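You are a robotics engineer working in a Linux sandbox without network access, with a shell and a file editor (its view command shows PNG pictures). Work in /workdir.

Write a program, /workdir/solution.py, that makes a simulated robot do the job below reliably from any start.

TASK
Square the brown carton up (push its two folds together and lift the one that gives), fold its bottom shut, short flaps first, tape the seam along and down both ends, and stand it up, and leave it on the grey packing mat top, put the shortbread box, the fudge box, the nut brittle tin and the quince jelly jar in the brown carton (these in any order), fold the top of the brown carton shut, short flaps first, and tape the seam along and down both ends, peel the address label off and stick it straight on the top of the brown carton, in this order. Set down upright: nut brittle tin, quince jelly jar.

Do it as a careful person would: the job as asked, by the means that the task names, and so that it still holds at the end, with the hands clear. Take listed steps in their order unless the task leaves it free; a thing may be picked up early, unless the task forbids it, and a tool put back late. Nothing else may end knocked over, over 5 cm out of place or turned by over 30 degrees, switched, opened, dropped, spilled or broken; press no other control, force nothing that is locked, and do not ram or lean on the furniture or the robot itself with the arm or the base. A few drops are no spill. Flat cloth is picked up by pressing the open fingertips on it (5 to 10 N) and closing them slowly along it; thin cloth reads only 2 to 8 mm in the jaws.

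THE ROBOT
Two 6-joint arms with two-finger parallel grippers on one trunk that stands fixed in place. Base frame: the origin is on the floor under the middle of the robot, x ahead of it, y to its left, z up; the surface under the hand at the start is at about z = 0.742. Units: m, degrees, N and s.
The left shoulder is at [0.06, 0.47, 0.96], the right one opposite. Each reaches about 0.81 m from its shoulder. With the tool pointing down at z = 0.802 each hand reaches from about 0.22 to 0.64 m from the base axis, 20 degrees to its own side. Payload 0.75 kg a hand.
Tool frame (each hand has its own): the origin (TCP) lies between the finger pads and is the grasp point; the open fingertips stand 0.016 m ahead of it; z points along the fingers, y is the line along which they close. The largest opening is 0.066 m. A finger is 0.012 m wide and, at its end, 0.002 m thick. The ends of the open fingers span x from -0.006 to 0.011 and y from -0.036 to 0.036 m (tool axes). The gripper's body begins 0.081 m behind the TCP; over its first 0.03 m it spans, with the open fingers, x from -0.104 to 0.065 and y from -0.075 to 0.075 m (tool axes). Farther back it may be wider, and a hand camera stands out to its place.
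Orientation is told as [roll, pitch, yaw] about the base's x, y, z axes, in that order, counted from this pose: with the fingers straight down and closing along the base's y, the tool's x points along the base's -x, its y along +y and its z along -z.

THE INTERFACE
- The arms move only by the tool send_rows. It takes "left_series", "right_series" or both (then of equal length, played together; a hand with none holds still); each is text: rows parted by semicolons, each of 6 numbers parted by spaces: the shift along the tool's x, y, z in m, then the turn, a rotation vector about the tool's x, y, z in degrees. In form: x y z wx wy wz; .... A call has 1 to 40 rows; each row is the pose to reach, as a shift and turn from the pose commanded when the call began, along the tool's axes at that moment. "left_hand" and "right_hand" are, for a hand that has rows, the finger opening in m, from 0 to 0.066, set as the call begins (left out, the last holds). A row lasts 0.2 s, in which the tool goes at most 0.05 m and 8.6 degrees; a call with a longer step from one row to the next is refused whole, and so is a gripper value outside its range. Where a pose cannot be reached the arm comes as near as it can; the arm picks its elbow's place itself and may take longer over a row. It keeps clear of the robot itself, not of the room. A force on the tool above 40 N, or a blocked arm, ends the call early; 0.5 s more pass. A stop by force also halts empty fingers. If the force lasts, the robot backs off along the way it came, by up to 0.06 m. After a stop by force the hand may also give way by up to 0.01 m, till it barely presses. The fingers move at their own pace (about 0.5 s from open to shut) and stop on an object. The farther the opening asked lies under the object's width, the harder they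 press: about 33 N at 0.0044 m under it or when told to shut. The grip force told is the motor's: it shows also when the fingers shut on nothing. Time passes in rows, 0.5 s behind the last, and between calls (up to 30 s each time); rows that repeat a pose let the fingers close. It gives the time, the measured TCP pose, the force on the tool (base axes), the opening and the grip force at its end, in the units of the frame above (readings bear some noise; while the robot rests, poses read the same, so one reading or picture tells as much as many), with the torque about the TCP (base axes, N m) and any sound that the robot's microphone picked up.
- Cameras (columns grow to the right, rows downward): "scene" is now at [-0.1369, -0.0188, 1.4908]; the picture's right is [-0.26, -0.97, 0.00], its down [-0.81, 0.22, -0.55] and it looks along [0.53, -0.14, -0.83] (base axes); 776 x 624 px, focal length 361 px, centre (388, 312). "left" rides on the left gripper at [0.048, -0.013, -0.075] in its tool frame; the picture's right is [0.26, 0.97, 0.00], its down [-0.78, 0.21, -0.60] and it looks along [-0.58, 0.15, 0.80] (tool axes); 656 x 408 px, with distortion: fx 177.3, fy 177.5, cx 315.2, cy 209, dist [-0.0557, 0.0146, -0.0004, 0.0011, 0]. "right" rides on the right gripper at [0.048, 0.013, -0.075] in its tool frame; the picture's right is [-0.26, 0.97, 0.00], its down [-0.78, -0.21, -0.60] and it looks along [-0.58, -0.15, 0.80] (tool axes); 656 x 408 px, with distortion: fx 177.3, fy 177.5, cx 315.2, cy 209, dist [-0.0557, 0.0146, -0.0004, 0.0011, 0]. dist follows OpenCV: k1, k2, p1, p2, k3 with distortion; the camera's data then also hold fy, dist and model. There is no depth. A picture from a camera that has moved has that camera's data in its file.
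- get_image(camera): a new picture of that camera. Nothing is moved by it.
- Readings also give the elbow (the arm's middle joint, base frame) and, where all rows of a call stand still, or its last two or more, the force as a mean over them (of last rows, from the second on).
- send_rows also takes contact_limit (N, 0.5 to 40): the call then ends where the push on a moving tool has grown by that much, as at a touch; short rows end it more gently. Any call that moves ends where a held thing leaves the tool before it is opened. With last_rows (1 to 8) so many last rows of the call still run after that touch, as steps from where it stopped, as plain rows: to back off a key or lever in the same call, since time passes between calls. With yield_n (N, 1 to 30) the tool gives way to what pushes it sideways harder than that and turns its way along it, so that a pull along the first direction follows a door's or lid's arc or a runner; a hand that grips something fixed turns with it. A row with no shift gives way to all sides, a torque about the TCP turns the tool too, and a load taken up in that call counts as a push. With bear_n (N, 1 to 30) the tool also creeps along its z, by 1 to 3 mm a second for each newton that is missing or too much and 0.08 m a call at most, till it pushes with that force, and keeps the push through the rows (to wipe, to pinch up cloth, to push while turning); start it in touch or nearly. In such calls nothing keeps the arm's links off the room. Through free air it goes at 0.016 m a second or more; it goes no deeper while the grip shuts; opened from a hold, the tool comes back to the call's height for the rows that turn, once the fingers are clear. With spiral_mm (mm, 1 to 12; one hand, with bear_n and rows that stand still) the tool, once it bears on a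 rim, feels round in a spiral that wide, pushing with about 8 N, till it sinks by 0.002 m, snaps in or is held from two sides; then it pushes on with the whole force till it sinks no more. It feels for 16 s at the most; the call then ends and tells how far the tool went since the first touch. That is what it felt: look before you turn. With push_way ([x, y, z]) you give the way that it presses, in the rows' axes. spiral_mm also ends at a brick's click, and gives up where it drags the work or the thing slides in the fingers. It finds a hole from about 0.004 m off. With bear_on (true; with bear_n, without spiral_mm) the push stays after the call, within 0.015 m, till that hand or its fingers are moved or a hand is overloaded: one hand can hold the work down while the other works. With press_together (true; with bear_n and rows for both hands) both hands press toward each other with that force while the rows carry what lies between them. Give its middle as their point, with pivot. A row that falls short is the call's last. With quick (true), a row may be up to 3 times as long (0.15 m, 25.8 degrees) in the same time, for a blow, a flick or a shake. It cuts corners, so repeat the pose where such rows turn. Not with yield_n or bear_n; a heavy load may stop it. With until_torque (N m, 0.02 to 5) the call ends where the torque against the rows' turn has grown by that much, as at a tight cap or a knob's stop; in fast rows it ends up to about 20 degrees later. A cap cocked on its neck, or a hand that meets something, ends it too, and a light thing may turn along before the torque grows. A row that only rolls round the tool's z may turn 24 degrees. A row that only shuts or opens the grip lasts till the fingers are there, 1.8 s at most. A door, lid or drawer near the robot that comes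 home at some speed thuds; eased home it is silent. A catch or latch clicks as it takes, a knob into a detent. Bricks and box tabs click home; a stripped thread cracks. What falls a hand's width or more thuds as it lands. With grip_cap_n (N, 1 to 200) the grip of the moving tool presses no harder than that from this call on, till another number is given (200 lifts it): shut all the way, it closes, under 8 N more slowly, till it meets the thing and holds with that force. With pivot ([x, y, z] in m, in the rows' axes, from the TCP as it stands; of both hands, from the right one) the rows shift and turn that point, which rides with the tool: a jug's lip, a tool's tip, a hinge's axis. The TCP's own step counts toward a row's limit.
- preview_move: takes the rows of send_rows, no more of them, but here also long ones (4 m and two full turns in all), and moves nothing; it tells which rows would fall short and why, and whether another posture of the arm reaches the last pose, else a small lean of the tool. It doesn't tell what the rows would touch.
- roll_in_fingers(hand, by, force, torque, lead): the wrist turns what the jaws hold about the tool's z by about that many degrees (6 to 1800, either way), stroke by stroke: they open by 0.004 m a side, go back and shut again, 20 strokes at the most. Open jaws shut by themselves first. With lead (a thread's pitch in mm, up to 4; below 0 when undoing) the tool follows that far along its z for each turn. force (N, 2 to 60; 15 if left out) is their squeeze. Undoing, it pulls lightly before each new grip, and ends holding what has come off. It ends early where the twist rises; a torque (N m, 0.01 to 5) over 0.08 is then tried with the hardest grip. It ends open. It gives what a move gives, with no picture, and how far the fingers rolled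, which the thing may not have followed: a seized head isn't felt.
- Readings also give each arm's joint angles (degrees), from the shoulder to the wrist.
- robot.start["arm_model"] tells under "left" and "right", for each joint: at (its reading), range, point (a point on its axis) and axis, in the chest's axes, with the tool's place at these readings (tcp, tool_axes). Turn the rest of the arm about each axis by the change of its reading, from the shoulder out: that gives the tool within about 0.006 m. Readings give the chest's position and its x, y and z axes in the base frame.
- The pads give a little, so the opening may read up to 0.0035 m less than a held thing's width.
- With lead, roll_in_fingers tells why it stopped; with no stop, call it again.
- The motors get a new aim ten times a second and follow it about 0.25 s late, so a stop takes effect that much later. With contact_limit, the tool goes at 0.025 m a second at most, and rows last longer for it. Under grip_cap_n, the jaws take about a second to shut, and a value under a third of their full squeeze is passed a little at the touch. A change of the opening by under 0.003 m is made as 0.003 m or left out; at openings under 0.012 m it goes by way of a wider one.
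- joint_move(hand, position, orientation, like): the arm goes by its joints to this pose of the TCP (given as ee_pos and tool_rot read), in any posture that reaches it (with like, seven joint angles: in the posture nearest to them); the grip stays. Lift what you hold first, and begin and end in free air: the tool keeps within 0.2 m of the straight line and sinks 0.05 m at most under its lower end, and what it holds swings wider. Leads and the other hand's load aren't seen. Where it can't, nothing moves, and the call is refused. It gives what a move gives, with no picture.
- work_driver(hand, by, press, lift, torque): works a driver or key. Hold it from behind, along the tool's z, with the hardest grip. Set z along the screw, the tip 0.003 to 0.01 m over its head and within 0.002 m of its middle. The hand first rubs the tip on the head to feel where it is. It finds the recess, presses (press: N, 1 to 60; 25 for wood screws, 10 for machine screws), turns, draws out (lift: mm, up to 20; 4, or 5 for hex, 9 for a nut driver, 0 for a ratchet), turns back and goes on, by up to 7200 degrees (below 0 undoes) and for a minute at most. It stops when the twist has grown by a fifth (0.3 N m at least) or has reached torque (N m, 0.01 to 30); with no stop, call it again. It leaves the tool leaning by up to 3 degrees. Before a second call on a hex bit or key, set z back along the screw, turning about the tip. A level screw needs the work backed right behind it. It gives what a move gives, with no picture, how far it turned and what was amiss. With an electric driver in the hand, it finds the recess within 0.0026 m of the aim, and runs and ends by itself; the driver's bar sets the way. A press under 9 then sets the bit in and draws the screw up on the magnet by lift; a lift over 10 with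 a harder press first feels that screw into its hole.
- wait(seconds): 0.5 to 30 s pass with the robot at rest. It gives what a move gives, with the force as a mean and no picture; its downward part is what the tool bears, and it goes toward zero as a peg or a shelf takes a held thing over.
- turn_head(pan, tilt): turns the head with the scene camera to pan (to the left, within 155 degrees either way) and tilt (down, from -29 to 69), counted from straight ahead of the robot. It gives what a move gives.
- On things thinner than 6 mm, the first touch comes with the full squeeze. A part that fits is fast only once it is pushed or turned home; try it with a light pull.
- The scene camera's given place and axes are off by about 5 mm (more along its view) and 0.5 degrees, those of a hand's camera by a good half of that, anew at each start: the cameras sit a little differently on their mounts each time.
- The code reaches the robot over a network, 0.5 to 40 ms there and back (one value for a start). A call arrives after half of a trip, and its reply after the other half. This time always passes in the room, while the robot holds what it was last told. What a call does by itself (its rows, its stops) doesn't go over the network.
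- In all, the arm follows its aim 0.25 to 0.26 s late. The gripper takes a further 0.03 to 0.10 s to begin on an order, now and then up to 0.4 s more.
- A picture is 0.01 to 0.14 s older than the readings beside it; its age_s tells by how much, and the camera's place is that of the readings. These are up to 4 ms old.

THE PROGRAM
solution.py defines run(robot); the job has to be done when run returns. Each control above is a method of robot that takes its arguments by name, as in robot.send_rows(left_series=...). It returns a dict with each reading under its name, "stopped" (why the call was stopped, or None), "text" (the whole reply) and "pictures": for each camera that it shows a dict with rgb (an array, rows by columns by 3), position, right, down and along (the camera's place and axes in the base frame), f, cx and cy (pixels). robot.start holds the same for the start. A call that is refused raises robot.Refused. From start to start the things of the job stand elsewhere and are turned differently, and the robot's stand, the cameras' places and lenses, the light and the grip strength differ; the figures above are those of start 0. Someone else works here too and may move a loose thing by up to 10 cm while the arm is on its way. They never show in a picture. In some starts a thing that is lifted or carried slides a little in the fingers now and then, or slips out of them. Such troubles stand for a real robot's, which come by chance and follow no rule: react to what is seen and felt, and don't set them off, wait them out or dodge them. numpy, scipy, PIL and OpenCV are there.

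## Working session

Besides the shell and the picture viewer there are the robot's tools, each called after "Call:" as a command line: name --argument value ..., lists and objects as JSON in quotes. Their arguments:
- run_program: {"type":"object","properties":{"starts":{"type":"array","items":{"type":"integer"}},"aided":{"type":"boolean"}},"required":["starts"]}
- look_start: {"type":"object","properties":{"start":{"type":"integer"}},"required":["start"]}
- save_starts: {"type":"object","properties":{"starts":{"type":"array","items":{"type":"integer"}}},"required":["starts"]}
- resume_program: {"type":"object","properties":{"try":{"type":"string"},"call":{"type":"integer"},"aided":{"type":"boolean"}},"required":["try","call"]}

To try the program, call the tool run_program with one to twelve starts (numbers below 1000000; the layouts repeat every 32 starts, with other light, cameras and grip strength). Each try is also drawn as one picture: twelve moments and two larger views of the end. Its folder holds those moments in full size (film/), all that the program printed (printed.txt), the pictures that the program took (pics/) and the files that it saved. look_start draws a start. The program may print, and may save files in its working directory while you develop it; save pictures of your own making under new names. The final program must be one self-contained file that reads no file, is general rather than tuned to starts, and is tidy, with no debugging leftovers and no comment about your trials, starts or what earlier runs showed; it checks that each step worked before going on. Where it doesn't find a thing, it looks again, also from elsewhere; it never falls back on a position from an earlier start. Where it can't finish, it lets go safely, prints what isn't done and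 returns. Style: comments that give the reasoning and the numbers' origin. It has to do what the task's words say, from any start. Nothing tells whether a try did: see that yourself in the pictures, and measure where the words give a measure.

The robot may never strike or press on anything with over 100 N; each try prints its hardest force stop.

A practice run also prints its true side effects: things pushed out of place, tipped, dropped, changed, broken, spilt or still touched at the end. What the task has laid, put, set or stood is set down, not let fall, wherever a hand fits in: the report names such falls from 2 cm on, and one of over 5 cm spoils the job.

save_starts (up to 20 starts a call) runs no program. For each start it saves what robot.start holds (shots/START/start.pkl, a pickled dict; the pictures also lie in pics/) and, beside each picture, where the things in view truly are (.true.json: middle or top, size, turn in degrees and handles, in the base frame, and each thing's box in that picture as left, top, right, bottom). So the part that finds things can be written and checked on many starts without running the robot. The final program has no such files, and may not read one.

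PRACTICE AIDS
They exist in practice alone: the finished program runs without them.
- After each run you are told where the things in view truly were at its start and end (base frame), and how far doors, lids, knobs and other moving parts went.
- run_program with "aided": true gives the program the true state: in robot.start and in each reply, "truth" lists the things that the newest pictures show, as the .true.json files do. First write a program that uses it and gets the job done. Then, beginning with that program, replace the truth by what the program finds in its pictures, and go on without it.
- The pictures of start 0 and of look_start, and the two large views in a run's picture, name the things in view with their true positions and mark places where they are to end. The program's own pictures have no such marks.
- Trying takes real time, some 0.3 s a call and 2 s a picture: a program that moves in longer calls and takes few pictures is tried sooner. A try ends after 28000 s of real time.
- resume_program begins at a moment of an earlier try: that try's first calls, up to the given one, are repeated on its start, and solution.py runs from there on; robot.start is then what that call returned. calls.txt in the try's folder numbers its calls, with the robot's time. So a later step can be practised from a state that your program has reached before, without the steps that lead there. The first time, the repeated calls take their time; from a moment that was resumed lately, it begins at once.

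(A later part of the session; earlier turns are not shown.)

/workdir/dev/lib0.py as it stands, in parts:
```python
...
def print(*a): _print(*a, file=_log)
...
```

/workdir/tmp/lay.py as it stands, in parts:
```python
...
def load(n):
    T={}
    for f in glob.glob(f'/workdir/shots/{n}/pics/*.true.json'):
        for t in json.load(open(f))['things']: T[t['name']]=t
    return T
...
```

```bash
cd /workdir; cat dev/base.py
```

```text
import math
from itertools import product

import cv2
import numpy as np
from scipy.ndimage import map_coordinates
from scipy.optimize import least_squares
from scipy.spatial.transform import Rotation


# ---------------------------------------------------------------- geometry

def vec(*v):
    return np.array(v, float)


EX, EY, EZ = np.eye(3)
DOWN = np.diag([-1.0, 1.0, -1.0])  # the tool's axes at roll = pitch = yaw = 0


def unit(v):
    return np.asarray(v, float) / np.linalg.norm(v)


def cos(deg):
    return math.cos(math.radians(deg))


def sin(deg):
    return math.sin(math.radians(deg))


def wrap(deg, period=360.0):
    return (deg + period / 2) % period - period / 2


def rx(deg):
    c, s = cos(deg), sin(deg)
    return np.array([[1, 0, 0], [0, c, -s], [0, s, c]])


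def ry(deg):
    c, s = cos(deg), sin(deg)
    return np.array([[c, 0, s], [0, 1, 0], [-s, 0, c]])


def rz(deg):
    c, s = cos(deg), sin(deg)
    return np.array([[c, -s, 0], [s, c, 0], [0, 0, 1]])


def turn(rotvec):
    return Rotation.from_rotvec(rotvec, degrees=True).as_matrix()


def turn_between(Ra, Rb):
    """Rotation vector (degrees, in Ra's axes) that takes Ra to Rb."""
    return Rotation.from_matrix(Ra.T @ Rb).as_rotvec(degrees=True)


def from_rpy(rpy):
    return rz(rpy[2]) @ ry(rpy[1]) @ rx(rpy[0]) @ DOWN


def to_rpy(R):
    return Rotation.from_matrix(R @ DOWN).as_euler("xyz", degrees=True)


def heading(v):
    return math.degrees(math.atan2(v[1], v[0]))


def aim(azimuth, tilt, roll=0.0):
    """Tool axes with the fingers leaning `tilt` out of the vertical toward `azimuth`.

    At roll 0 the jaws close level and the tall camera bracket (tool -x) is on the upper side.
    """
    return rz(azimuth) @ ry(-tilt) @ DOWN @ rz(roll)


def flat(azimuth):
    return vec(cos(azimuth), sin(azimuth), 0)


def tool(pointing, closing, bracket):
    """Tool axes from the fingers' direction, the jaws' line and the side for the tall bracket."""
    z = unit(pointing)
    x = unit(np.cross(closing, z))
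    x = -x if x @ bracket > 0 else x
    return np.column_stack([x, np.cross(z, x), z])


def fingertip(y=0.0):
    """The end of a finger that stands `y` beside the tool's middle, in tool axes."""
    return vec(0.002, y, 0.016)


def edgewise(azimuth, tilt, side):
    """As aim(), with one finger under the other and the bracket to the left (side 1) or right."""
    return aim(azimuth, tilt, -90 * side)


def lower_tip(R, opening):
    return fingertip(-np.sign(R[2, 1]) * (opening / 2 + 0.002))


def put(point, R, part):
    """TCP pose that puts `part` (a point in tool axes) at `point`."""
    return np.asarray(point, float) - R @ part, R


# ---------------------------------------------------------------- arm model
# Link lengths and joint ranges are those of robot.start["arm_model"].

HANDS = ("left", "right")
SHOULDER = {"left": vec(0.06, 0.47, 0.96), "right": vec(0.06, -0.47, 0.96)}
SENSE = {"left": vec(-1, 1, 1, -1, 1, -1), "right": np.ones(6)}
UPPER_ARM, FOREARM, WRIST_TO_TCP = math.hypot(0.3, 0.06), 0.3, 0.2
ELBOW_KINK = math.degrees(math.atan2(0.06, 0.3))
JOINT_LOW, JOINT_HIGH = vec(-165, -100, 5, -165, -100, -165), vec(165, 70, 170, 165, 122, 165)


def links(hand, q):
    """Elbow, wrist and TCP positions and the tool's axes at the joint angles q."""
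    q = q * SENSE[hand]
    elbow = SHOULDER[hand] + (rz(q[0]) @ ry(q[1] + ELBOW_KINK))[:, 2] * UPPER_ARM
    R = rz(q[0]) @ ry(q[1] + q[2])
    wrist = elbow + R[:, 2] * FOREARM
    R = R @ rz(q[3]) @ ry(q[4]) @ rz(q[5])
    return elbow, wrist, wrist + R[:, 2] * WRIST_TO_TCP, R


def solve_joints(hand, p, R, near=None):
    """Joint angles for a TCP pose, in the posture nearest to `near`; None out of reach."""
    d = p - R[:, 2] * WRIST_TO_TCP - SHOULDER[hand]
    c = (d @ d - UPPER_ARM ** 2 - FOREARM ** 2) / (2 * UPPER_ARM * FOREARM)
    if abs(c) > 1:
        return None
    bend = math.acos(c)
    lean = math.atan2(math.hypot(d[0], d[1]), d[2])
    lean -= math.atan2(FOREARM * math.sin(bend), UPPER_ARM + FOREARM * c)
    arm = [heading(d), math.degrees(lean) - ELBOW_KINK, math.degrees(bend) + ELBOW_KINK]
    W = (rz(arm[0]) @ ry(arm[1] + arm[2])).T @ R
    pitch = math.degrees(math.acos(min(1.0, max(-1.0, W[2, 2]))))
    both = [vec(*arm, heading(s * W[:, 2]), s * pitch, heading([-s * W[2, 0], s * W[2, 1]])) * SENSE[hand]
            for s in (1, -1)]
    if near is None:
        return both[0]
    return min((near + wrap(q - near) for q in both), key=lambda q: np.abs(q - near).sum())


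def joint_margin(q):
    return -180.0 if q is None else min((q - JOINT_LOW).min(), (JOINT_HIGH - q).min())


def joint_lag(hand, q, way):
    """How far (degrees) each joint rests from its command after it has moved `way` (-1 to 1).

    A soft joint sags with the weight that it bears and trails by its friction, which grows
    with that weight too. The factors are a least-squares fit to free moves of these arms.
    """
    elbow, wrist, _, R = links(hand, q)
    a = q * SENSE[hand]
    lift_axis = rz(a[0])[:, 1]
    pitch_axis = (rz(a[0]) @ ry(a[1] + a[2]) @ rz(a[3]))[:, 1]
    gripper = wrist + R[:, 2] * 0.1
    shoulder = np.cross(EZ, gripper + 0.6 * wrist + 1.2 * elbow - 2.8 * SHOULDER[hand]) @ lift_axis
    moment = np.cross(EZ, gripper - wrist)
    roll, pitch = moment @ unit(wrist - elbow) * SENSE[hand][3], moment @ pitch_axis
    sag = vec(0, 0.16 + 0.9 * shoulder, 0.53, 5.5 * roll, 2.9 * pitch - 0.07, 0.05)
    friction = vec(0.1, 0.22 + 0.62 * abs(shoulder), 0.5, 0.12 + 2.2 * abs(roll), 0.24, 0.16)
    return sag - friction * way


# ---------------------------------------------------------------- choosing routes

TABLE, MAT = 0.740, 0.741
PLATE_EDGE, PLATE_TOP = 0.18, 0.83  # the robot's own base plate
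# Corners of the gripper's body in tool axes: the rail, the hand camera and the tall bracket.
GRIPPER = np.array([(x, side * y, z) for side in (1, -1) for z in (-0.081, -0.111)
                    for x, y in ((0.015, 0.075), (-0.015, 0.075), (0.065, 0.03), (-0.104, 0.025))])


def clearance(p, R, posts=()):
    """Room (m) between the gripper's body and the table, the plate and posts (x, y, radius, top)."""
    points = np.vstack([p + GRIPPER @ R.T, p - R[:, 2] * WRIST_TO_TCP])
    bulk = np.append(np.zeros(len(GRIPPER)), 0.07)  # the wrist's motors
    room = [points[:, 2] - TABLE, outside(points[:, 0] - PLATE_EDGE, points[:, 2] - PLATE_TOP)]
    room += [outside(np.hypot(*(points[:, :2] - (x, y)).T) - radius, points[:, 2] - top)
             for x, y, radius, top in posts]
    return (np.array(room) - bulk).min()


def outside(beside, above):
    return np.hypot(np.maximum(beside, 0), np.maximum(above, 0)) + np.minimum(np.maximum(beside, above), 0)


def rate_route(hand, poses, posts=(), start=None):
    """How much room a route leaves (degrees in the joints, mm around the gripper), and its first posture."""
    poses = poses[:1] + [pose for a, b in zip(poses, poses[1:]) for pose in between(a, b, steps_between(a, b, 0.05, 12))]
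    q = solve_joints(hand, *poses[0])
    if q is None:
        return -180.0, None
    room = 1000 * min(clearance(*pose, posts) for pose in poses)
    best = (-180.0, None)
    for first in [start] if start is not None else (q, wrap(q * vec(1, 1, 1, 1, -1, 1) + vec(0, 0, 0, 180, 0, 180))):
        margin, last = room, first
        for pose in poses:
            q = solve_joints(hand, *pose, last)
            if q is None:
                return -180.0, None
            # Near its straight posture the wrist would have to whirl round.
            margin, last = min(margin, joint_margin(q), 50 - np.abs(q - last).max()), q
        best = max(best, (margin, first), key=lambda rated: rated[0])
    return best


def choose(hand, route, options, posts=(), enough=10, start=None):
    """The first option whose route leaves enough room, else the roomiest; and its first posture."""
    best = (-180.0, None, None)
    for option in options:
        margin, q = rate_route(hand, route(*option), posts, start)
        if margin > best[0]:
            best = (margin, option, q)
        if margin >= enough:
            break
    note("choose", hand, route.__name__, best)
    if best[0] < -3:
        raise Stuck("the %s hand has no way to %s" % (hand, route.__name__.replace("_", " ")))
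    return best[1:]


# ---------------------------------------------------------------- moving

class Stuck(Exception):
    """A step that did not work and cannot be tried again."""


class Arm:
    """What is wanted of one arm (goal) and what the robot was last told (command)."""

    def __init__(self, hand):
        self.hand = hand
        self.goal = self.command = self.q = None
        self.way = np.zeros(6)   # the way in which each joint last moved
        self.trim = np.zeros(3)  # what the lag model misses at this place

    def row(self, p, R):
        """Take the next goal; return the command that brings the soft arm there."""
        q = solve_joints(self.hand, p + self.trim, R, self.q)
        if joint_margin(q) < min(0.0, joint_margin(self.q)) - 0.5:
            raise Stuck("the %s hand cannot reach %s %s" % (self.hand, np.round(p, 3), q if q is None else q.round()))
        self.goal = (p, R)
        self.way = np.clip(self.way + (q - self.q) / 0.15, -1, 1)
        self.q = q
        return links(self.hand, q - joint_lag(self.hand, q, self.way))[2:]


class Body:
    """Both arms and the head. Poses are (position, axes); None keeps what is there."""

    def __init__(self, robot):
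        self.robot = robot
        self.now = robot.start
        self.arm = {hand: Arm(hand) for hand in HANDS}
        self.take_over()

    def take_over(self):
        """After a stop the robot commands the measured pose: go on from there."""
        for hand, arm in self.arm.items():
            arm.goal = arm.command = self.pose(hand)
            arm.q, arm.way, arm.trim = self.joints(hand), np.zeros(6), np.zeros(3)

    def pose(self, hand):
        return vec(*self.now[hand + "_ee_pos"]), from_rpy(self.now[hand + "_tool_rot"])

    def goal(self, hand):
        return self.arm[hand].goal

    def joints(self, hand):
        return np.delete(self.now[hand + "_joint angles"], 2)

    def where(self, hand, part):
        p, R = self.pose(hand)
        return p + R @ part

    def lag(self, hand):
        """Measured minus wanted position: what the hand touches pushes it this way."""
        return self.pose(hand)[0] - self.goal(hand)[0]

    def opening(self, hand):
        return self.now[hand + "_opening"]

    def send(self, goals, jaws, options):
        """Play equally long lists of goals; False if the robot stopped on the way."""
        rows = {hand: [] for hand in goals}
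        last = {hand: self.arm[hand].command for hand in goals}
        for poses in zip(*goals.values()):
            new = {hand: self.arm[hand].row(*pose) for hand, pose in zip(goals, poses)}
            parts = max(steps_between(last[hand], new[hand], 0.048, 8.3) for hand in goals)
            for hand in goals:
                rows[hand] += between(last[hand], new[hand], parts)
            last = new
        for first in range(0, len(next(iter(rows.values()))), 40):
            call = {hand + "_hand": float(width) for hand, width in jaws.items()}
            for hand in goals:
                p0, R0 = self.arm[hand].command
                chunk = rows[hand][first:first + 40]
                call[hand + "_series"] = ";".join(
                    " ".join("%.6f" % v for v in (*(R0.T @ (p - p0)), *turn_between(R0, R))) for p, R in chunk)
                self.arm[hand].command = chunk[-1]
            self.now = self.robot.send_rows(**call, **options)
            if self.now["stopped"] or "out of reach" in self.now["text"]:
                self.take_over()
                return False
        return True

    def move_both(self, waypoints, jaws=None, step=0.035, swing=6.5, **options):
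        """Straight lines through waypoints ({hand: pose}), the hands in step with each other."""
        jaws = jaws or {}
        at = {hand: self.goal(hand) for hand in HANDS if hand in jaws or any(hand in w for w in waypoints)}
        goals = {hand: [] for hand in at}
        for waypoint in waypoints:
            to = {}
            for hand, (p0, R0) in at.items():
                p, R = waypoint.get(hand, (None, None))
                to[hand] = (p0 if p is None else np.asarray(p, float), R0 if R is None else R)
            parts = max(steps_between(at[hand], to[hand], step, swing) for hand in at)
            for hand in at:
                goals[hand] += between(at[hand], to[hand], parts)
            at = to
        return self.send(goals, jaws, options)

    def move(self, hand, *poses, jaws=None, **options):
        return self.move_both([{hand: pose} for pose in poses], None if jaws is None else {hand: jaws}, **options)

    def shift(self, hand, by, **options):
        return self.move(hand, (self.goal(hand)[0] + by, None), **options)

    def grip(self, hand, width, **options):
        return self.move(hand, (None, None), (None, None), jaws=width, **options)

    def settle(self, *hands, within=0.0015):
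        """In free air: trim away the last millimetres between reading and goal."""
        for _ in range(3):
            off = [hand for hand in hands if np.linalg.norm(self.lag(hand)) > within]
            if not off:
                return
            for hand in off:
                self.arm[hand].trim = np.clip(self.arm[hand].trim - 0.8 * self.lag(hand), -0.015, 0.015)
            self.move_both([{hand: (None, None) for hand in off}])

    def jump(self, hand, p, R, like=None):
        """Go by the joints. This also makes the robot's command exactly known again."""
        arm = self.arm[hand]
        q = solve_joints(hand, p, R, arm.q if like is None else like)
        if joint_margin(q) < -8:
            raise Stuck("the %s hand cannot reach %s %s" % (hand, np.round(p, 3), q if q is None else q.round()))
        self.now = self.robot.joint_move(hand=hand, position=[float(v) for v in p],
                                         orientation=[float(v) for v in to_rpy(R)],
                                         like=[float(v) for v in np.insert(q, 2, 0.0)])
        arm.goal = arm.command = (np.asarray(p, float), R)
        arm.q, arm.way, arm.trim = q, np.zeros(6), np.zeros(3)
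        if self.now["stopped"]:
            self.take_over()

    def force(self, hand):
        return vec(*self.now[hand + "_wrist_force"])

    def press(self, hand, way, most, give=0.009):
        """Creep along `way` until the hand stays `give` behind or bears 18 N; False if nothing is met.

        Friction alone leaves a hand up to 5 mm behind and shows as up to 12 N, so less proves nothing.
        """
        for _ in range(math.ceil(most / 0.004)):
            if not self.shift(hand, 0.004 * way):
                return True
            if -self.lag(hand) @ way > give or -self.force(hand) @ way > 18:
                return True
        return False

    def glide(self, hand, by, step=0.005):
        """Move level in short steps, trimming the height after each: good to about a millimetre."""
        parts = math.ceil(np.linalg.norm(by) / step)
        for part in range(parts):
            if not self.shift(hand, by / parts):
                return False
            note('glide', np.round(self.lag(hand) * 1000, 1))
            if part:
                self.arm[hand].trim = self.arm[hand].trim - 0.6 * self.lag(hand)[2] * EZ
        return True

    def wait(self, seconds):
        self.now = self.robot.wait(seconds=seconds)

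    def picture(self, camera):
        return self.robot.get_image(camera=camera)["pictures"][camera]


def steps_between(a, b, step, swing):
    return max(1, math.ceil(max(np.linalg.norm(b[0] - a[0]) / step,
                                np.linalg.norm(turn_between(a[1], b[1])) / swing)))


def between(a, b, parts):
    w = turn_between(a[1], b[1])
    return [(a[0] + (b[0] - a[0]) * t, a[1] @ turn(w * t)) for t in np.arange(1, parts + 1) / parts]
```

```bash
cd /workdir; cat dev/carton.py dev/dbg.py
```

```text
# ---------------------------------------------------------------- the carton

LONG, SHORT, FLAP, BOARD = 0.22, 0.15, 0.075, 0.004
HINGE = (0.051, 0.047)  # long and short flaps hinge this far from the walls' middle


class Carton:
    """Where the carton is and how it is folded.

    Its x runs along a long wall and its z toward the end that is being worked on. Walls 0 to 3
    go round z, the long ones first and third; `skew` is the angle inside corner 0. Flap angles
    (0 straight, 90 shut) are listed for the +z end, then for the other end.
    """

    def __init__(self, centre, R, skew=90.0, flaps=np.zeros(8)):
        self.centre, self.R, self.skew, self.flaps = vec(*centre), R, skew, vec(*flaps)

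    def but(self, **changes):
        return Carton(**{**vars(self), **changes})

    @property
    def yaw(self):
        return heading(self.R[:, 0])

    def corner(self, i):
        along, across = ((-1, -1), (1, -1), (1, 1), (-1, 1))[i % 4]
        return self.centre + self.R @ (along * LONG * EX + across * SHORT * flat(self.skew)) / 2

    def wall(self, i):
        """Middle of the wall's inner face, its direction and its outward normal."""
        a, b = self.corner(i), self.corner(i + 1)
        return (a + b) / 2, unit(b - a), np.cross(unit(b - a), self.R[:, 2])

    def flap(self, i, angle=None):
        """Middle of the hinge, the way from there to the free edge, and the outer face's normal."""
        middle, _, out = self.wall(i)
        end = self.R[:, 2] * (1 if i < 4 else -1)
        angle = self.flaps[i] if angle is None else angle
        return (middle + end * HINGE[i % 2] + out * BOARD / 2,
                end * cos(angle) - out * sin(angle), out * cos(angle) + end * sin(angle))


def lying(x, y, yaw, skew):
    """The carton on a long wall, x along `yaw` and its z to the right of that."""
    return Carton((x, y, MAT + BOARD + SHORT * sin(skew) / 2), rz(yaw) @ rx(90), skew)


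def on_end(x, y, yaw, skew=90.0, legs=FLAP):
    """The carton with its z up, standing on its lower flaps' edges or (legs=0) on a shut end."""
    return Carton((x, y, MAT + max(legs, BOARD / 2) + HINGE[0]), rz(yaw), skew, [0] * 4 + [0 if legs else 90] * 4)


import time, pickle, os
np.set_printoptions(precision=4, suppress=True, linewidth=200)
_log = open('log.txt', 'w', buffering=1)
def log(*a): print(*[(np.round(x, 4) if isinstance(x, (np.ndarray, float)) else x) for x in a], file=_log)
def note(*a):
    if a[0] == 'choose': log(a[1][0], a[2], 'room %.0f' % a[3][0], a[3][1], None if a[3][2] is None else a[3][2].round().astype(int))
    elif a[0] == 'glide': print(a[1][2], end=' ', file=_log)
    else: log(*a)
TRUTH = {}; FAKE = bool(os.environ.get('FAKE'))
class Spy:
    def __init__(s, r): s.r = r; s.start = r.start; s.Refused = r.Refused; s.n = 0; s.note(r.start)
    def note(s, rep):
        t = rep.get('truth') or []
        if isinstance(t, dict): t = t['things']
        for x in t: TRUTH[x['name']] = dict(x, n=s.n)
        TRUTH['n'] = s.n
    def __getattr__(s, name):
        def f(**k):
            rep = getattr(s.r, name)(**k); s.n += 1; s.note(rep)
            if rep.get('stopped'): log('STOP', s.n, rep['stopped'][:110])
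            for l in rep['text'].split('\n'):
                if l and l != 'taken' and 'joints allow' not in l and 'stops so far' not in l and not l.startswith('stopped in') and not l.startswith(('time_s', 'left_', 'right_', 'chest', 'head pan')): log('TEXT', s.n, l[:160])
            return rep
        return f
def snap(b, name, cam='scene'):
    p = b.picture(cam); cv2.imwrite(name + '.png', p['rgb'][:, :, ::-1]); pickle.dump((p, dict(TRUTH), {k: v for k, v in b.now.items() if k != 'pictures'}), open(name + '.pkl', 'wb')); return p
SIDES = ('front', 'right', 'back', 'left'); LAST = [None]
def true_box(T=None):
    """carton frame: x A->B, y front->back, z toward the BOTTOM end"""
    T = T or TRUTH; n = T['n']; pts = []; skew = LAST[0].skew if LAST[0] else 2.0; flaps = LAST[0].flaps.copy() if LAST[0] else np.zeros(8)
    fresh = {k: x for k, x in T.items() if k != 'n' and x['n'] == n}
    for i, s in enumerate(SIDES):
        x = fresh.get('brown carton %s wall' % s)
        if x: skew = 180 - x['now'] if s == 'back' else x['now']
    m = Carton((0, 0, 0), np.eye(3), skew)
    for i, s in enumerate(SIDES):
        x = fresh.get('brown carton %s wall' % s if i else 'brown carton')
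        if x: pts.append((m.wall(i)[0] + 0.002 * m.wall(i)[2], x['centre']))
        for j, e in ((i, 'bottom'), (i + 4, 'top')):
            x = fresh.get('brown carton %s %s flap' % (s, e))
            if x:
                flaps[j] = x['now']; h, d, _ = m.flap(j, x['now']); pts += [(h, x['pivot']), (h + d * 0.0375, x['centre']), (h + m.wall(i)[1] * (0.1 if j > 3 else -0.1), vec(*x['pivot']) + 0.1 * vec(*x['axis']))]
    if len(pts) < 3: return LAST[0]
    a, c = (np.array(v, float) for v in zip(*pts)); R = Rotation.align_vectors(c - c.mean(0), a - a.mean(0))[0].as_matrix()
    LAST[0] = Carton(c.mean(0) - R @ a.mean(0), R, skew, flaps); return LAST[0]
def flipped(c):
    return Carton(c.centre, c.R @ rx(180), 180 - c.skew, c.flaps[[6, 5, 4, 7, 2, 1, 0, 3]])
def half_turned(c):
    return Carton(c.centre, c.R @ rz(180), c.skew, c.flaps[[2, 3, 0, 1, 6, 7, 4, 5]])
def like(c, prior):
    return max((c, flipped(c), half_turned(c), half_turned(flipped(c))), key=lambda k: np.trace(k.R.T @ prior.R))
def true_carton(b, prior):
    if FAKE: return prior
    b.picture('scene'); return like(true_box(), prior)
SHOW = []
def show(b, tag=''):
    o = []; n = TRUTH['n']; c = None if FAKE else true_box()
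    if c: o.append('c%s yaw%.0f zt%.0f sk%.0f f%s' % (c.centre.round(3), c.yaw, math.degrees(math.acos(np.clip(c.R[2, 2], -1, 1))), c.skew, ','.join('%.0f' % v for v in c.flaps + 0.01)))
    for k in SHOW:
        x = TRUTH.get(k)
        if x and x['n'] == n: o.append('%s%s y%.0f t%s' % (k[-3:], x.get('centre', x.get('top')), x['yaw'], x.get('tilt')))
    L = b.now
    log('#%d' % n, tag, ' '.join(o), '| ' + ' '.join('%s e%s F%s w%.0f' % (h[0], np.round(b.lag(h) * 1000).astype(int), np.round(L[h + '_wrist_force']).astype(int), 1000 * b.opening(h)) for h in HANDS))
def start_no():
    return int(os.environ.get('FAKE') or os.getcwd().split('start')[-1].split('_')[0])
def setup(robot, head=True):
    robot = Spy(robot); b = Body(robot)
    if head:
        FAKE or true_box(); robot.turn_head(pan=-5, tilt=50)
        for h in HANDS: b.jump(h, *b.pose(h))
    return b
```

```bash
cd /workdir; cat dev/job1.py dev/e11.py; cat mk lg
```

```text
# ---------------------------------------------------------------- putting the carton up

PARK = {"left": (vec(0.30, 0.33, 1.08), aim(-30, 10)), "right": (vec(0.30, -0.42, 1.08), aim(10, 10))}


def raised(pose, by):
    return pose[0] + by * EZ, pose[1]


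def backed(pose, by):
    return pose[0] - by * pose[1][:, 2], pose[1]


def park(b, *hands):
    for hand in hands:
        b.jump(hand, *PARK[hand], like=solve_joints(hand, *PARK[hand]))


def feel_mat(b, hand, point, R, tip):
    """The height at which this fingertip reads when it is on the mat beside `point`."""
    b.move(hand, put((*point[:2], MAT + 0.02), R, tip))
    b.move(hand, put((*point[:2], MAT + 0.004), R, tip), step=0.006)
    if not b.press(hand, -EZ, 0.03):
        raise Stuck("the %s hand does not find the mat" % hand)
    return b.where(hand, tip)[2]


def open_flat(b, carton, posts):
    along, near = carton.R[:, 0], carton.R[:, 2]
    ahead = heading(-near)
    ledge = carton.corner(0) + PIN_AT * along + (HINGE[0] + FLAP) * near

    def pin_the_ledge(turned, tilt):
        R = edgewise(ahead + turned, tilt, -1)
        return [put(ledge + 0.02 * near + 0.1 * EZ, R, lower_tip(R, 0))] + [
            put(ledge + d * near, R, lower_tip(R, 0)) for d in (0.02, -0.012)]

    pin, q = choose("left", pin_the_ledge, product((-20, -30, -40), (41, 38)), posts, 4)
    above, (_, RL), _ = pin_the_ledge(*pin)
    left_tip = lower_tip(RL, 0)

    def on_the_wall(angle, turned, floor=MAT, out=0.0):
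        azimuth, tilt = ahead + turned + min(angle, 60) / 3, 45 + 0.6 * min(angle, 50)
        slope = max(angle, math.degrees(math.atan2(cos(tilt), sin(tilt) * sin(azimuth - ahead))))
        point = carton.corner(1) + 0.03 * near + along * (SHORT * cos(angle) - 0.025 * cos(slope) + BOARD * sin(angle) + out)
        point[2] = floor + max(0.003, SHORT * sin(angle) - 0.025 * sin(slope))
        R = edgewise(azimuth, tilt, 1)
        return put(point, R, lower_tip(R, 0.06))

    def lift_the_fold(turned):
        start = on_the_wall(0, turned, out=0.04)
        return [raised(start, 0.12), start] + [on_the_wall(angle, turned) for angle in range(0, 111, 10)]

    (turned,), q_right = choose("right", lift_the_fold, product((50, 40, 60)), posts, 4)
    b.jump("right", *lift_the_fold(turned)[0], like=q_right)
    b.jump("left", *above, like=q)
    b.move_both([{}], {"left": 0.0, "right": 0.06})
    p, RR = on_the_wall(0, turned, out=0.04)
    floor = feel_mat(b, "right", p + RR @ lower_tip(RR, 0.06), RR, lower_tip(RR, 0.06))
    b.move("right", on_the_wall(0, turned, floor + 0.003, 0.04))
    mat = feel_mat(b, "left", ledge + 0.02 * near, RL, left_tip)
    height = 0.0075
    for attempt in range(4):
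        b.move("left", put((*(ledge + 0.03 * near)[:2], mat + height), RL, left_tip), step=0.01)
        b.glide("left", -0.042 * near)
        log('mat', mat, floor, 'hover', b.where('left', left_tip)[2] - mat); show(b, 'nudged')
        b.move("left", put((*(ledge - 0.015 * near)[:2], mat - 0.01), RL, left_tip), step=0.005)
        level = b.where('left', left_tip)[2] - mat
        log('ledge', level); show(b, 'pin')
        if FAKE or 0.0015 < level < 0.006: break
        height += 0.002 if level < 0.0015 else -0.002
        b.shift("left", 0.035 * EZ)
        b.shift("left", 0.04 * near)
        carton = look(b, carton); along, near = carton.R[:, 0], carton.R[:, 2]
        ledge = carton.corner(0) + PIN_AT * along + (HINGE[0] + FLAP) * near
    carton = look(b, carton)
    along, near = carton.R[:, 0], carton.R[:, 2]
    b.move("right", on_the_wall(0, turned, floor + 0.001, 0.04))
    b.move("right", on_the_wall(0, turned, floor + 0.001, 0.008), step=0.005); show(b, 'under')
    b.move("right", *[on_the_wall(angle, turned, floor) for angle in (10, 20, 30)], step=0.006); show(b, 'th30')
    if not FAKE and true_box().skew < 10: raise Stuck('no open')
    b.move("right", *[on_the_wall(angle, turned, floor) for angle in range(40, 111, 10)], step=0.012); show(b, 'th110')
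    b.wait(5)
    b.move("right", *[on_the_wall(angle, turned, floor) for angle in range(100, 39, -10)], step=0.02)
    b.move_both([{"right": backed(b.goal("right"), 0.05), "left": raised(backed(b.goal("left"), 0.05), 0.01)}])
    b.move_both([{hand: raised(b.goal(hand), 0.12) for hand in HANDS}]); show(b, 'free')
    park(b, "left")
    return carton.but(skew=42.0, centre=carton.corner(0) + carton.R @ (LONG * EX + SHORT * flat(42)) / 2)


def lowest(carton):
    ends = [hinge + way * FLAP * reach + side * carton.wall(i)[1] * (LONG, SHORT)[i % 2] / 2
            for i in range(8) for hinge, way, _ in [carton.flap(i)] for side in (1, -1) for reach in (0, 1)]
    return min(end[2] for end in ends) - BOARD / 2


def turning(start, end, gap=0.008):
    """Poses of the carton from one rest to another, just clear of the mat in between."""
    poses = []
    for p, R in between((start.centre, start.R), (end.centre, end.R), 9):
        carton = end.but(centre=p, R=R)
        poses.append(carton.but(centre=p + (MAT + gap - lowest(carton)) * EZ))
    return poses


def flap_grip(carton, i, bend, swing, side, offset, at=None):
    """Jaws on flap i, bent outward by `bend`; the fingers cross its edge `swing` off square."""
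    hinge, way, normal = carton.flap(i, -bend)
    edge = carton.wall(i)[1]
    R = tool(edge * sin(swing) - way * cos(swing), normal, edge * side)
    return hinge + carton.flap(i, -bend if at is None else at)[1] * 0.045 + edge * offset, R


def carry_by_flap(b, carton, i, target, posts, offset=0.0):
    def carry_the_carton(bend, swing, side):
        grip = (i, bend, swing, side, offset)
        start, end = flap_grip(carton, *grip, at=0), flap_grip(target, *grip, at=0)
        return ([backed(start, 0.075), start, flap_grip(carton, *grip)]
                + [flap_grip(pose, *grip) for pose in turning(carton, target)]
                + [flap_grip(target, *grip), end, backed(end, 0.08)])

    options = product((20, 30, 10), (30, -30, 45, -45, 15, -15, 60, -60), (1, -1))
    option, q = choose("right", carry_the_carton, options, posts, 8)
    route = carry_the_carton(*option)
    b.jump("right", *raised(route[0], 0.06), like=q)
    b.move("right", *route[:2], jaws=0.06); show(b, 'astride')
    b.move("right", route[2], route[2], route[2], jaws=0.0); show(b, 'grip')
    b.move("right", *route[3:7], step=0.02, swing=4); show(b, 'half')
    b.move("right", *route[7:-3], step=0.02, swing=4); show(b, 'over')
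    b.move("right", route[-3], step=0.005); show(b, 'down')
    b.move("right", route[-2], route[-2], route[-2], jaws=0.06); show(b, 'let go')
    b.move("right", route[-1]); show(b, 'away')
    return target


def push_folds(b, carton, hold):
    """Push the two sharp corners of the standing carton together, to the creases' stop at 135 degrees."""
    def at_corner(hand, skew, tilt, out=0.0):
        share = np.clip((skew - carton.skew) / (135 - carton.skew), 0, 1)
        shape = carton.but(skew=skew)
        i = 0 if hand == "left" else 2
        inward = shape.yaw + skew / 2 + 90 * i
        point = shape.corner(i) + flat(inward) * ((0.026 * cos(skew / 2) - BOARD) / sin(skew / 2) - out) + 0.02 * EZ
        return put(point, aim(inward - 12 * share, tilt), fingertip())

    skews = np.linspace(carton.skew, 138, 10)
    tilts = {}
    for hand in HANDS:
        def push_a_fold(tilt):
            start = at_corner(hand, carton.skew, tilt, 0.06)
            return [raised(start, 0.15), start] + [at_corner(hand, skew, tilt) for skew in skews]
        (tilts[hand],), q = choose(hand, push_a_fold, product((60, 50, 70, 40)))
        b.jump(hand, *push_a_fold(tilts[hand])[0], like=q)

    def both(skew, out=0.0):
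        return {hand: at_corner(hand, skew, tilts[hand], out) for hand in HANDS}

    b.move_both([both(carton.skew, 0.06)], {hand: 0.05 for hand in HANDS}); show(b, 'beside')
    b.move_both([both(skew) for skew in skews[:5]], step=0.008); show(b, 'mid')
    b.move_both([both(skew) for skew in skews[5:]], step=0.008); show(b, 'over')
    b.wait(hold); show(b, 'held')
    b.move_both([both(skew) for skew in skews[::-1]], step=0.012); show(b, 'eased')
    b.move_both([{hand: raised(b.goal(hand), 0.15) for hand in HANDS}]); show(b, 'free')
    return carton.but(skew=90.0)


def side_of(carton, flaps, hand):
    """Which of these flaps faces this hand's side."""
    return max(flaps, key=lambda i: carton.wall(i)[2] @ (EY if hand == "left" else -EY))


def fold_short_flaps(b, carton, hold):
    def on_flap(i, angle, roll, last, out=0.0):
        share = min(angle, 135) / 135
        hinge, way, normal = carton.flap(i, angle)
        R = aim(heading(-carton.wall(i)[2]), 55 + share * (last - 55), roll)
        return put(hinge + way * (0.055 - 0.02 * share) + normal * (0.005 + out), R, fingertip())

    angles = np.linspace(0, 140, 11)
    plan = {}
    for hand in HANDS:
        i = side_of(carton, (1, 3), hand)

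        def fold_a_short_flap(roll, last):
            start, end = on_flap(i, 0, roll, last, 0.025), on_flap(i, 140, roll, last)
            return [raised(start, 0.06), start] + [on_flap(i, angle, roll, last) for angle in angles] + [backed(end, 0.1)]
        option, q = choose(hand, fold_a_short_flap, ((180, 28), (0, 20), (180, 35), (0, 28)))
        plan[hand] = fold_a_short_flap(*option)
        b.jump(hand, *plan[hand][0], like=q)
    route = [dict(zip(HANDS, poses)) for poses in zip(plan["left"], plan["right"])]
    b.move_both(route[1:2], {hand: 0.02 for hand in HANDS}); show(b, 'beside')
    b.move_both(route[2:6], step=0.008); show(b, 'f42')
    b.move_both(route[6:9], step=0.008); show(b, 'f84')
    b.move_both(route[9:-1], step=0.006); show(b, 'f140')
    b.wait(hold)
    b.move_both(route[-1:], step=0.02); show(b, 'free')
    return carton.but(flaps=carton.flaps + [0, 90, 0, 90, 0, 0, 0, 0])


look = true_carton
PIN_AT = {3: 0.07, 35: 0.10, 67: 0.13}[start_no()]
def run(robot):
    b = setup(robot); m = TRUTH['grey packing mat top']['top']
    park(b, *HANDS)
    posts = [(*TRUTH[k]['centre'][:2], 0.04, 0.80) for k in ('nut brittle tin', 'fudge box')] + [(m[0] + 0.05, m[1] - 0.29, 0.055, 0.80)]
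    try:
        c = look(b, lying(m[0], m[1], -90, 2)); show(b, 'flat')
        c = look(b, open_flat(b, c, posts)); show(b, 'B')
        c = carry_by_flap(b, c, 2, on_end(0.40, -0.13, -100, 50), posts, 0.03); park(b, 'right'); c = look(b, c); show(b, 'C')
        c = push_folds(b, c, {3: 2, 35: 10, 67: 25}[start_no()]); park(b, *HANDS); c = look(b, c); show(b, 'D')
        c = fold_short_flaps(b, c, 3); park(b, *HANDS); c = look(b, c); show(b, 'E'); snap(b, 'E')
    except Stuck as e: log('STUCK', e)
#!/bin/bash
cd /workdir; f=""; for x in "$@"; do f="$f dev/$x.py"; done; cat dev/base.py dev/carton.py dev/dbg.py $f > solution.py; python3 -m py_compile solution.py
#!/bin/bash
# print the logs of the newest run (all its starts)
cd /workdir; n=$(ls runs | tail -1 | cut -d_ -f1); for r in runs/${n}_*; do echo "== $r"; tail -${1:-60} $r/log.txt | cut -c1-${2:-190}; done
```

View /workdir/start0/pics/000_scene.png

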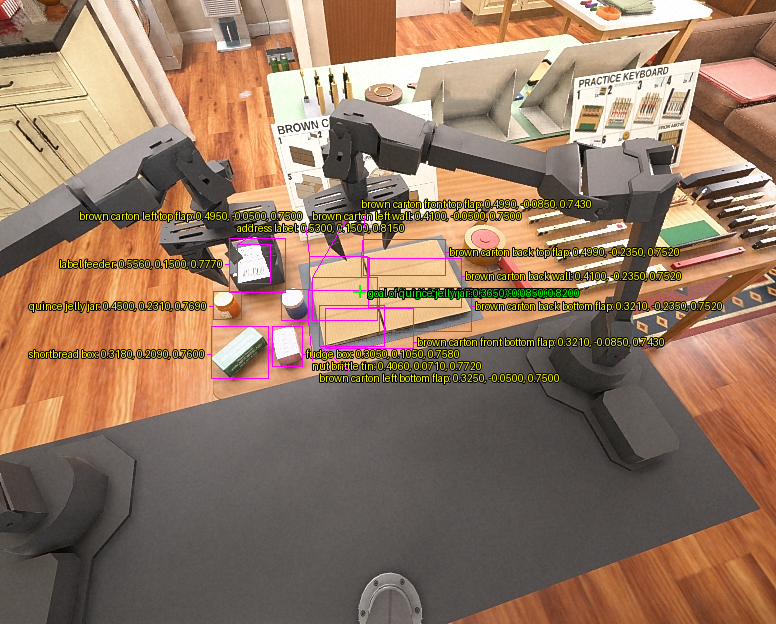

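```bash
cd /workdir; ls start0/pics shots/3 shots/3/pics runs/022_start3 runs/022_start3/film; python3 -c "
import json
d=json.load(open('shots/3/pics/000_scene.true.json'))
t=d['things'] if isinstance(d,dict) else d
for x in t: print({k:v for k,v in x.items() if k!='box'})
"
```

```text
runs/022_start3:
calls.txt
film
film.png
log.txt
pics
printed.txt
solution.py

runs/022_start3/film:
00_0s.png
01_6s.png
02_6s.png
03_6s.png
04_11s.png
05_16s.png
06_22s.png
07_27s.png
08_30s.png
09_30s.png
10_36s.png
11_36s.png

shots/3:
pics
start.pkl

shots/3/pics:
000_left.json
000_left.png
000_left.true.json
000_right.json
000_right.png
000_right.true.json
000_scene.json
000_scene.png
000_scene.true.json

start0/pics:
000_left.json
000_left.png
000_right.json
000_right.png
000_scene.json
000_scene.png
{'name': 'grey packing mat top', 'top': [0.46, -0.11, 0.741], 'size': [0.42, 0.3], 'yaw': -90.0}
{'name': 'shortbread box', 'centre': [0.375, 0.25, 0.76], 'size': [0.11, 0.046, 0.04], 'yaw': -2.0, 'tilt': 0, 'foot_top_z': [0.74, 0.78]}
{'name': 'brown carton inside', 'top': [0.415, -0.035, 0.82], 'size': [0.208, 0.138], 'yaw': -90.0}
{'name': 'fudge box', 'centre': [0.316, 0.156, 0.758], 'size': [0.075, 0.05, 0.036], 'yaw': 25.0, 'tilt': 0, 'foot_top_z': [0.74, 0.776]}
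{'name': 'nut brittle tin', 'centre': [0.424, 0.127, 0.771], 'size': [0.051, 0.051, 0.062], 'yaw': -161.0, 'tilt': 0, 'foot_top_z': [0.74, 0.802]}
{'name': 'quince jelly jar', 'centre': [0.48, 0.274, 0.769], 'size': [0.048, 0.048, 0.058], 'yaw': -54.0, 'tilt': 0, 'foot_top_z': [0.74, 0.798]}
{'name': 'address label', 'centre': [0.58, 0.2, 0.815], 'size': [0.076, 0.114, 0.0], 'yaw': -90.0, 'tilt': 0, 'foot_top_z': [0.814, 0.816]}
{'name': 'brown carton front bottom flap', 'centre': [0.371, -0.035, 0.743], 'handles': [[0.341, 0.001, 0.743]], 'moves': 'turns', 'axis': [0.0, 1.0, 0.0], 'pivot': [0.409, -0.035, 0.743], 'now': 0.0, 'shut_open': [90.0, 0.0]}
{'name': 'brown carton left bottom flap', 'centre': [0.375, 0.0, 0.75], 'handles': [[0.345, -0.024, 0.751]], 'moves': 'turns', 'axis': [0.0, -1.0, 0.03], 'pivot': [0.413, 0.0, 0.75], 'now': 0.0, 'shut_open': [90.0, 0.0]}
{'name': 'brown carton back bottom flap', 'centre': [0.371, -0.185, 0.752], 'handles': [[0.341, -0.22, 0.752]], 'moves': 'turns', 'axis': [0.0, -1.0, 0.0], 'pivot': [0.409, -0.185, 0.752], 'now': 0.0, 'shut_open': [90.0, 0.0]}
{'name': 'brown carton left wall', 'centre': [0.46, 0.0, 0.75], 'moves': 'turns', 'axis': [-1.0, 0.0, 0.0], 'pivot': [0.46, -0.075, 0.751], 'now': 2.0, 'shut_open': [90.0, 0.0]}
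{'name': 'brown carton back wall', 'centre': [0.46, -0.185, 0.752], 'moves': 'turns', 'axis': [-1.0, 0.0, 0.0], 'pivot': [0.46, -0.295, 0.75], 'now': 178.0, 'shut_open': [90.0, 0.0]}
{'name': 'label feeder', 'centre': [0.606, 0.2, 0.777], 'size': [0.12, 0.118, 0.075], 'yaw': -90.0, 'tilt': 0, 'foot_top_z': [0.74, 0.815]}
{'name': 'brown carton left top flap', 'centre': [0.545, 0.0, 0.75], 'handles': [[0.575, 0.0, 0.75]], 'moves': 'turns', 'axis': [0.0, 1.0, -0.03], 'pivot': [0.507, 0.0, 0.75], 'now': 0.0, 'shut_open': [90.0, 0.0]}
{'name': 'brown carton front top flap', 'centre': [0.549, -0.035, 0.743], 'handles': [[0.579, -0.035, 0.743]], 'moves': 'turns', 'axis': [0.0, -1.0, 0.0], 'pivot': [0.511, -0.035, 0.743], 'now': 0.0, 'shut_open': [90.0, 0.0]}
{'name': 'brown carton back top flap', 'centre': [0.549, -0.185, 0.752], 'handles': [[0.579, -0.185, 0.752]], 'moves': 'turns', 'axis': [0.0, 1.0, 0.0], 'pivot': [0.511, -0.185, 0.752], 'now': 0.0, 'shut_open': [90.0, 0.0]}
```

```bash
cd /workdir; cat dev/e9.py; cut -c1-220 runs/019_start35/log.txt; echo; cut -c1-220 runs/022_start3/log.txt; cat dev/fake.py
```

```text
def square(b, X, yL, over):
    w = 0.06
    RL, sL = edgewise(0, 35, -1); RR, sR = edgewise(50, 45, 1)
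    OL = vec(0.002, sL * 0.002, 0.016); OR = vec(0.002, sR * (w / 2 + 0.002), 0.016)
    e = X - 0.126; y1 = yL - 0.12; xr = X - 0.035; yr = yL - 0.37
    b.jump('right', *put([xr, yr, 0.90], RR, OR), like=vec(16,-3,131,-115,-26,2)); b.jump('left', *put([e, y1 + 0.05, 0.90], RL, OL))
    b.move_both([{'left': put([e - 0.018, y1, 0.752], RL, OL), 'right': put([xr, yr - 0.022, 0.752], RR, OR)}], {'left': 0.0, 'right': w})
    b.move_both([{'left': put([e - 0.018, y1, 0.730], RL, OL), 'right': put([xr, yr - 0.022, 0.730], RR, OR)}], step=0.006)
    zl = b.where('left', OL)[2]; zr = b.where('right', OR)[2]; log('z', zl, zr)
    b.move_both([{'left': put([e - 0.018, y1, zl + 0.008], RL, OL), 'right': put([xr, yr - 0.022, zr + 0.003], RR, OR)}]); show(b, 'hover')
    x0 = TRUTH['brown carton front bottom flap']['centre'][0]; b.shift('left', 0.012 * EX)
    for i in range(14):
        b.shift('left', 0.003 * EX)
        if TRUTH['brown carton front bottom flap']['centre'][0] > x0 + 0.0015: break
    b.shift('left', vec(0.004, 0, -0.02), step=0.005); show(b, 'pin'); log(b.where('left', OL))
    c = TRUTH['brown carton']['centre']; yB = c[1] - 0.11; xr = c[0] - 0.035
    b.move('right', put([xr, yB - 0.15 + 0.008, zr + 0.004], RR, OR), step=0.005); show(b, 'under'); f = b.where('right', OR); log(f)
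    def arc(th, out=0.0):
        az, tl = 50 + min(th, 60) / 3, 45 + min(th, 50) * 0.6
        R = edgewise(az, tl, 1)[0]; m = max(th, math.degrees(math.atan2(cos(tl), sin(tl) * sin(az))))
        return put([xr + 0.03 * min(th, 60) / 60, yB - 0.15 * cos(th) + 0.025 * cos(m) - 0.004 * sin(th) - out, max(zr + 0.004, zr + 0.15 * sin(th) - 0.025 * sin(m))], R, OR)
    for th in (10, 20, 30, 45, 60):
        if th == 45:
            p, R = b.goal('left'); b.move('left', put(p + R @ OL + vec(0.006, 0, 0), edgewise(0, 42, -1)[0], OL), swing=3); show(b, 'lean')
        b.move('right', arc(th), step=0.006); show(b, 'th%d' % th)
        if th > 15 and TRUTH['brown carton left wall']['now'] < 5: snap(b, 's60'); return
    snap(b, 's60')
    b.move('right', arc(50), arc(40), step=0.008); show(b, 'back40')
    b.move('right', arc(30), step=0.008); show(b, 'back30')
    b.move('right', arc(45), arc(60), arc(75), arc(90), step=0.008); show(b, 'th90')
    for th in range(100, over + 1, 10): b.move('right', arc(th), step=0.008); show(b, 'th%d' % th)
    snap(b, 's105')
    for th in range(over - 10, 59, -10): b.move('right', arc(th), step=0.008); show(b, 'back%d' % th)
    b.move('right', arc(60, 0.04), step=0.008); show(b, 'off'); b.wait(10); show(b, 'wait'); snap(b, 's2')


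def run(robot):
    s = start_no()
    b = setup(robot); m = TRUTH['grey packing mat top']['top']
    square(b, m[0], m[1] + 0.185, {3: 100, 35: 120, 67: 130}[s])
z 0.737 0.7392
#8 hover wL2 ton[0.46, -0.035, 0.743] y-90 t0 | l e[0 1 0] F[ 3 -8 -5] r e[ 1 -1  1] F[ 4  1 -5]
#14 pin wL2 ton[0.467, -0.039, 0.743] y-91 t0 | l e[-1 -7 15] F[-4  8 15] r e[ 0 -2  2] F[ 2  1 -3]
[ 0.3436 -0.0524  0.7402]
#15 under wL2 ton[0.467, -0.039, 0.743] y-91 t0 | l e[-1 -7 15] F[-5  7 14] r e[3 0 0] F[-3 -2  3]
[ 0.4352 -0.2914  0.7437]
#16 th10 wL3 ton[0.469, -0.036, 0.743] y-90 t0 | l e[ 2 -7 15] F[-2  5 12] r e[ 6 -4  0] F[-3 -3  2]
#17 th20 wL14 ton[0.47, -0.034, 0.743] y-89 t0 | l e[ 3 -7 15] F[-2  6 13] r e[ 4 -6  0] F[ 5 -2 -6]
#18 th30 wL26 ton[0.472, -0.031, 0.743] y-88 t0 | l e[ 5 -6 15] F[ 0  4 12] r e[ 3 -4  0] F[-2 -2 -6]
#19 lean wL26 ton[0.472, -0.031, 0.743] y-88 t0 | l e[ 1 -5 14] F[-2  1 13] r e[ 4 -3  1] F[-1 -1 -6]
#20 th45 wL38 ton[0.474, -0.029, 0.743] y-87 t0 | l e[ 3 -5 14] F[ 1  0 12] r e[ 1 -3 -1] F[-6 -2  1]
#21 th60 wL50 ton[0.475, -0.026, 0.743] y-86 t0 | l e[ 5 -4 14] F[ 1  0 13] r e[ 3 -3 -1] F[-5 -3  2]
#23 back40 bF1 wL33 ton[0.475, -0.026, 0.744] y-86 t1 | l e[ 5 -4 14] F[ 0  0 13] r e[ 2 -2  0] F[ 5  0 -6]
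#24 back30 wL25 ton[0.475, -0.026, 0.743] y-86 t0 | l e[ 5 -4 14] F[ 0  0 14] r e[ 2 -2  0] F[ 3  0 -5]
#25 th90 wL76 ton[0.475, -0.026, 0.743] y-86 t0 | l e[ 5 -4 14] F[ 0  0 14] r e[ 6 -6  0] F[-4 -4  3]
#26 th100 wL86 ton[0.475, -0.026, 0.743] y-86 t0 | l e[ 5 -4 14] F[ 0  0 14] r e[ 6 -6  1] F[-4 -5  3]
#27 th110 wL97 ton[0.475, -0.026, 0.743] y-86 t0 | l e[ 5 -4 14] F[-1  0 15] r e[ 5 -4  1] F[-4 -4  3]
#28 th120 wL108 ton[0.475, -0.026, 0.743] y-86 t0 | l e[ 5 -4 14] F[ 0  0 14] r e[ 5 -3  1] F[-4 -5  4]
#30 back110 wR98 ton[0.475, -0.026, 0.743] y-86 t0 | l e[ 5 -4 14] F[-1  1 14] r e[ 3 -3 -3] F[ 6  3 -4]
#31 back100 wR88 ton[0.475, -0.026, 0.744] y-86 t0 | l e[ 5 -4 14] F[ 0  1 13] r e[ 1 -2 -1] F[ 6  3 -5]
#32 back90 wR78 ton[0.475, -0.026, 0.743] y-86 t0 | l e[ 5 -4 14] F[ 0  1 14] r e[ 1 -1 -1] F[ 6  3 -5]
#33 back80 wR70 ton[0.475, -0.026, 0.743] y-86 t0 | l e[ 5 -4 14] F[ 0  1 13] r e[0 1 0] F[ 6  2 -5]
#34 back70 wR61 ton[0.475, -0.026, 0.743] y-86 t0 | l e[ 5 -4 14] F[ 0  1 14] r e[2 0 0] F[2 1 2]
#35 back60 wR52 ton[0.475, -0.026, 0.743] y-86 t0 | l e[ 5 -4 14] F[ 0  0 12] r e[2 0 1] F[1 0 2]
#36 off wL46 wR46 ton[0.475, -0.026, 0.743] y-86 t0 | l e[ 5 -4 14] F[ 0  2 13] r e[1 1 1] F[ 5  1 -4]
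#37 wait wL46 wR46 ton[0.475, -0.026, 0.743] y-86 t0 | l e[ 5 -4 14] F[ 0  1 13] r e[0 1 2] F[ 3  1 -3]

#6 flat c[ 0.46  -0.11   0.747] yaw-90 zt90 sk2 f0,0,0,0,0,0,0,0 | l e[ 0 -1 -5] F[ 3 -3  2] w66 r e[ 1  0 -3] F[5 1 3] w66
l pin_the_ledge room 1 (-30, 38) [ 71  27 101 -50  32 -10]
r lift_the_fold room 25 (50,) [  10    4  132 -103  -28  -16]
TEXT 20 left hand out of reach, approached as far as the arm can: row 1 (row 1: the arm would meet the robot's body; short by 0.004 m and 0.0 degrees)
6.2 5.3 2.6 0.6 -0.8 -1.7 -2.2 -0.4 -0.9 mat 0.7442 0.7396 hover 0.0067
#30 nudged c[ 0.46  -0.11   0.748] yaw-90 zt90 sk2 f0,0,0,0,0,0,0,0 | l e[-5 -8 -1] F[-2  4  2] w0 r e[-1  0  0] F[ 1  0 -4] w60
ledge 0.0052
#31 pin c[ 0.465 -0.117  0.748] yaw-90 zt90 sk2 f-0,0,0,1,0,0,0,0 | l e[ -2 -16  15] F[-5  9 18] w0 r e[-1  0  0] F[ 1 -1 -3] w60
#34 under c[ 0.465 -0.118  0.748] yaw-90 zt90 sk2 f-0,0,0,1,0,0,0,0 | l e[ -2 -16  15] F[-5  9 18] w0 r e[5 1 9] F[-4 -2  2] w60
#35 th30 c[ 0.466 -0.118  0.748] yaw-90 zt90 sk2 f-0,0,0,1,0,0,0,0 | l e[ -2 -16  15] F[-4  7 17] w0 r e[ 3  1 11] F[ 4  1 -4] w60
STUCK no open
"""dry run: python3 dev/fake.py START  (ideal arms, static world, table stops the fingertips)"""
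import sys, os, json, pickle, runpy, glob, traceback
sys.path.insert(0, '/workdir/dev')
from base import *
N = int(sys.argv[1]); os.environ['FAKE'] = str(N); os.makedirs('/workdir/tmp/fake', exist_ok=True); os.chdir('/workdir/tmp/fake')
S = pickle.load(open(f'/workdir/shots/{N % 32}/start.pkl', 'rb'))
things = {}
for f in glob.glob(f'/workdir/shots/{N % 32}/pics/*.true.json'):
    for t in json.load(open(f))['things']: things[t['name']] = t
m = things['grey packing mat top']['top']
things.setdefault('red tape gun', dict(name='red tape gun', centre=[m[0] + 0.019, m[1] - 0.303, 0.769], yaw=5.0, tilt=0, handles=[[m[0] - 0.073, m[1] - 0.328, 0.769]]))
class Fake:
    class Refused(Exception): pass
    def __init__(s):
        s.start = dict(S, truth=list(things.values())); s.t = 0; s.n = 0
        s.cmd = {h: (vec(*S[h + '_ee_pos']), from_rpy(S[h + '_tool_rot'])) for h in HANDS}
        s.q = {h: np.delete(S[h + '_joint angles'], 2) for h in HANDS}; s.w = {h: 0.066 for h in HANDS}; s.way = {h: np.zeros(6) for h in HANDS}
    def reply(s):
        r = dict(S, stopped=None, text='', time_s=s.t, truth=list(things.values())); s.n += 1
        for h in HANDS:
            q = s.q[h] + joint_lag(h, s.q[h], s.way[h]); p, R = links(h, q)[2:]
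            low = min((p + R @ vec(0.002, y, 0.016))[2] for y in (-s.w[h] / 2 - .002, s.w[h] / 2 + .002)); p = p + EZ * max(0, 0.743 - low)
            r.update({h + '_ee_pos': list(p), h + '_tool_rot': list(to_rpy(R)), h + '_opening': s.w[h], h + '_joint angles': list(np.insert(q, 2, 0))})
        return r
    def send_rows(s, **k):
        for h in HANDS:
            if h + '_series' in k:
                p0, R0 = s.cmd[h]; rows = k[h + '_series'].split(';'); s.w[h] = k.get(h + '_hand', s.w[h])
                for row in rows:
                    v = vec(*map(float, row.split())); s.cmd[h] = (p0 + R0 @ v[:3], R0 @ turn(v[3:])); q = solve_joints(h, *s.cmd[h], s.q[h])
                    if np.abs(q - s.q[h]).max() > 25: print('FAST JOINT', s.n, h, s.q[h].round(), q.round())
                    s.way[h] = np.clip(s.way[h] + (q - s.q[h]) / 0.15, -1, 1); s.q[h] = q
        s.t += 0.2 * len(rows) + 0.5; return s.reply()
    def joint_move(s, hand, position, orientation, like):
        s.cmd[hand] = (vec(*position), from_rpy(orientation)); s.q[hand] = solve_joints(hand, *s.cmd[hand], np.delete(like, 2)); s.t += 2; s.way[hand] *= 0; return s.reply()
    def get_image(s, camera): return dict(S, text='', stopped=None, truth=list(things.values()))
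    def turn_head(s, **k): return s.reply()
    def wait(s, seconds): s.t += seconds; return s.reply()
F = Fake()
try: runpy.run_path('/workdir/solution.py')['run'](F); print('fake', N, 'ok: calls', F.n, 'time %.0f' % F.t)
except Exception: print('fake', N, 'calls', F.n, ''.join(l for l in traceback.format_exc().splitlines(True) if 'solution.py' not in l and '^^' not in l)[-900:])
```

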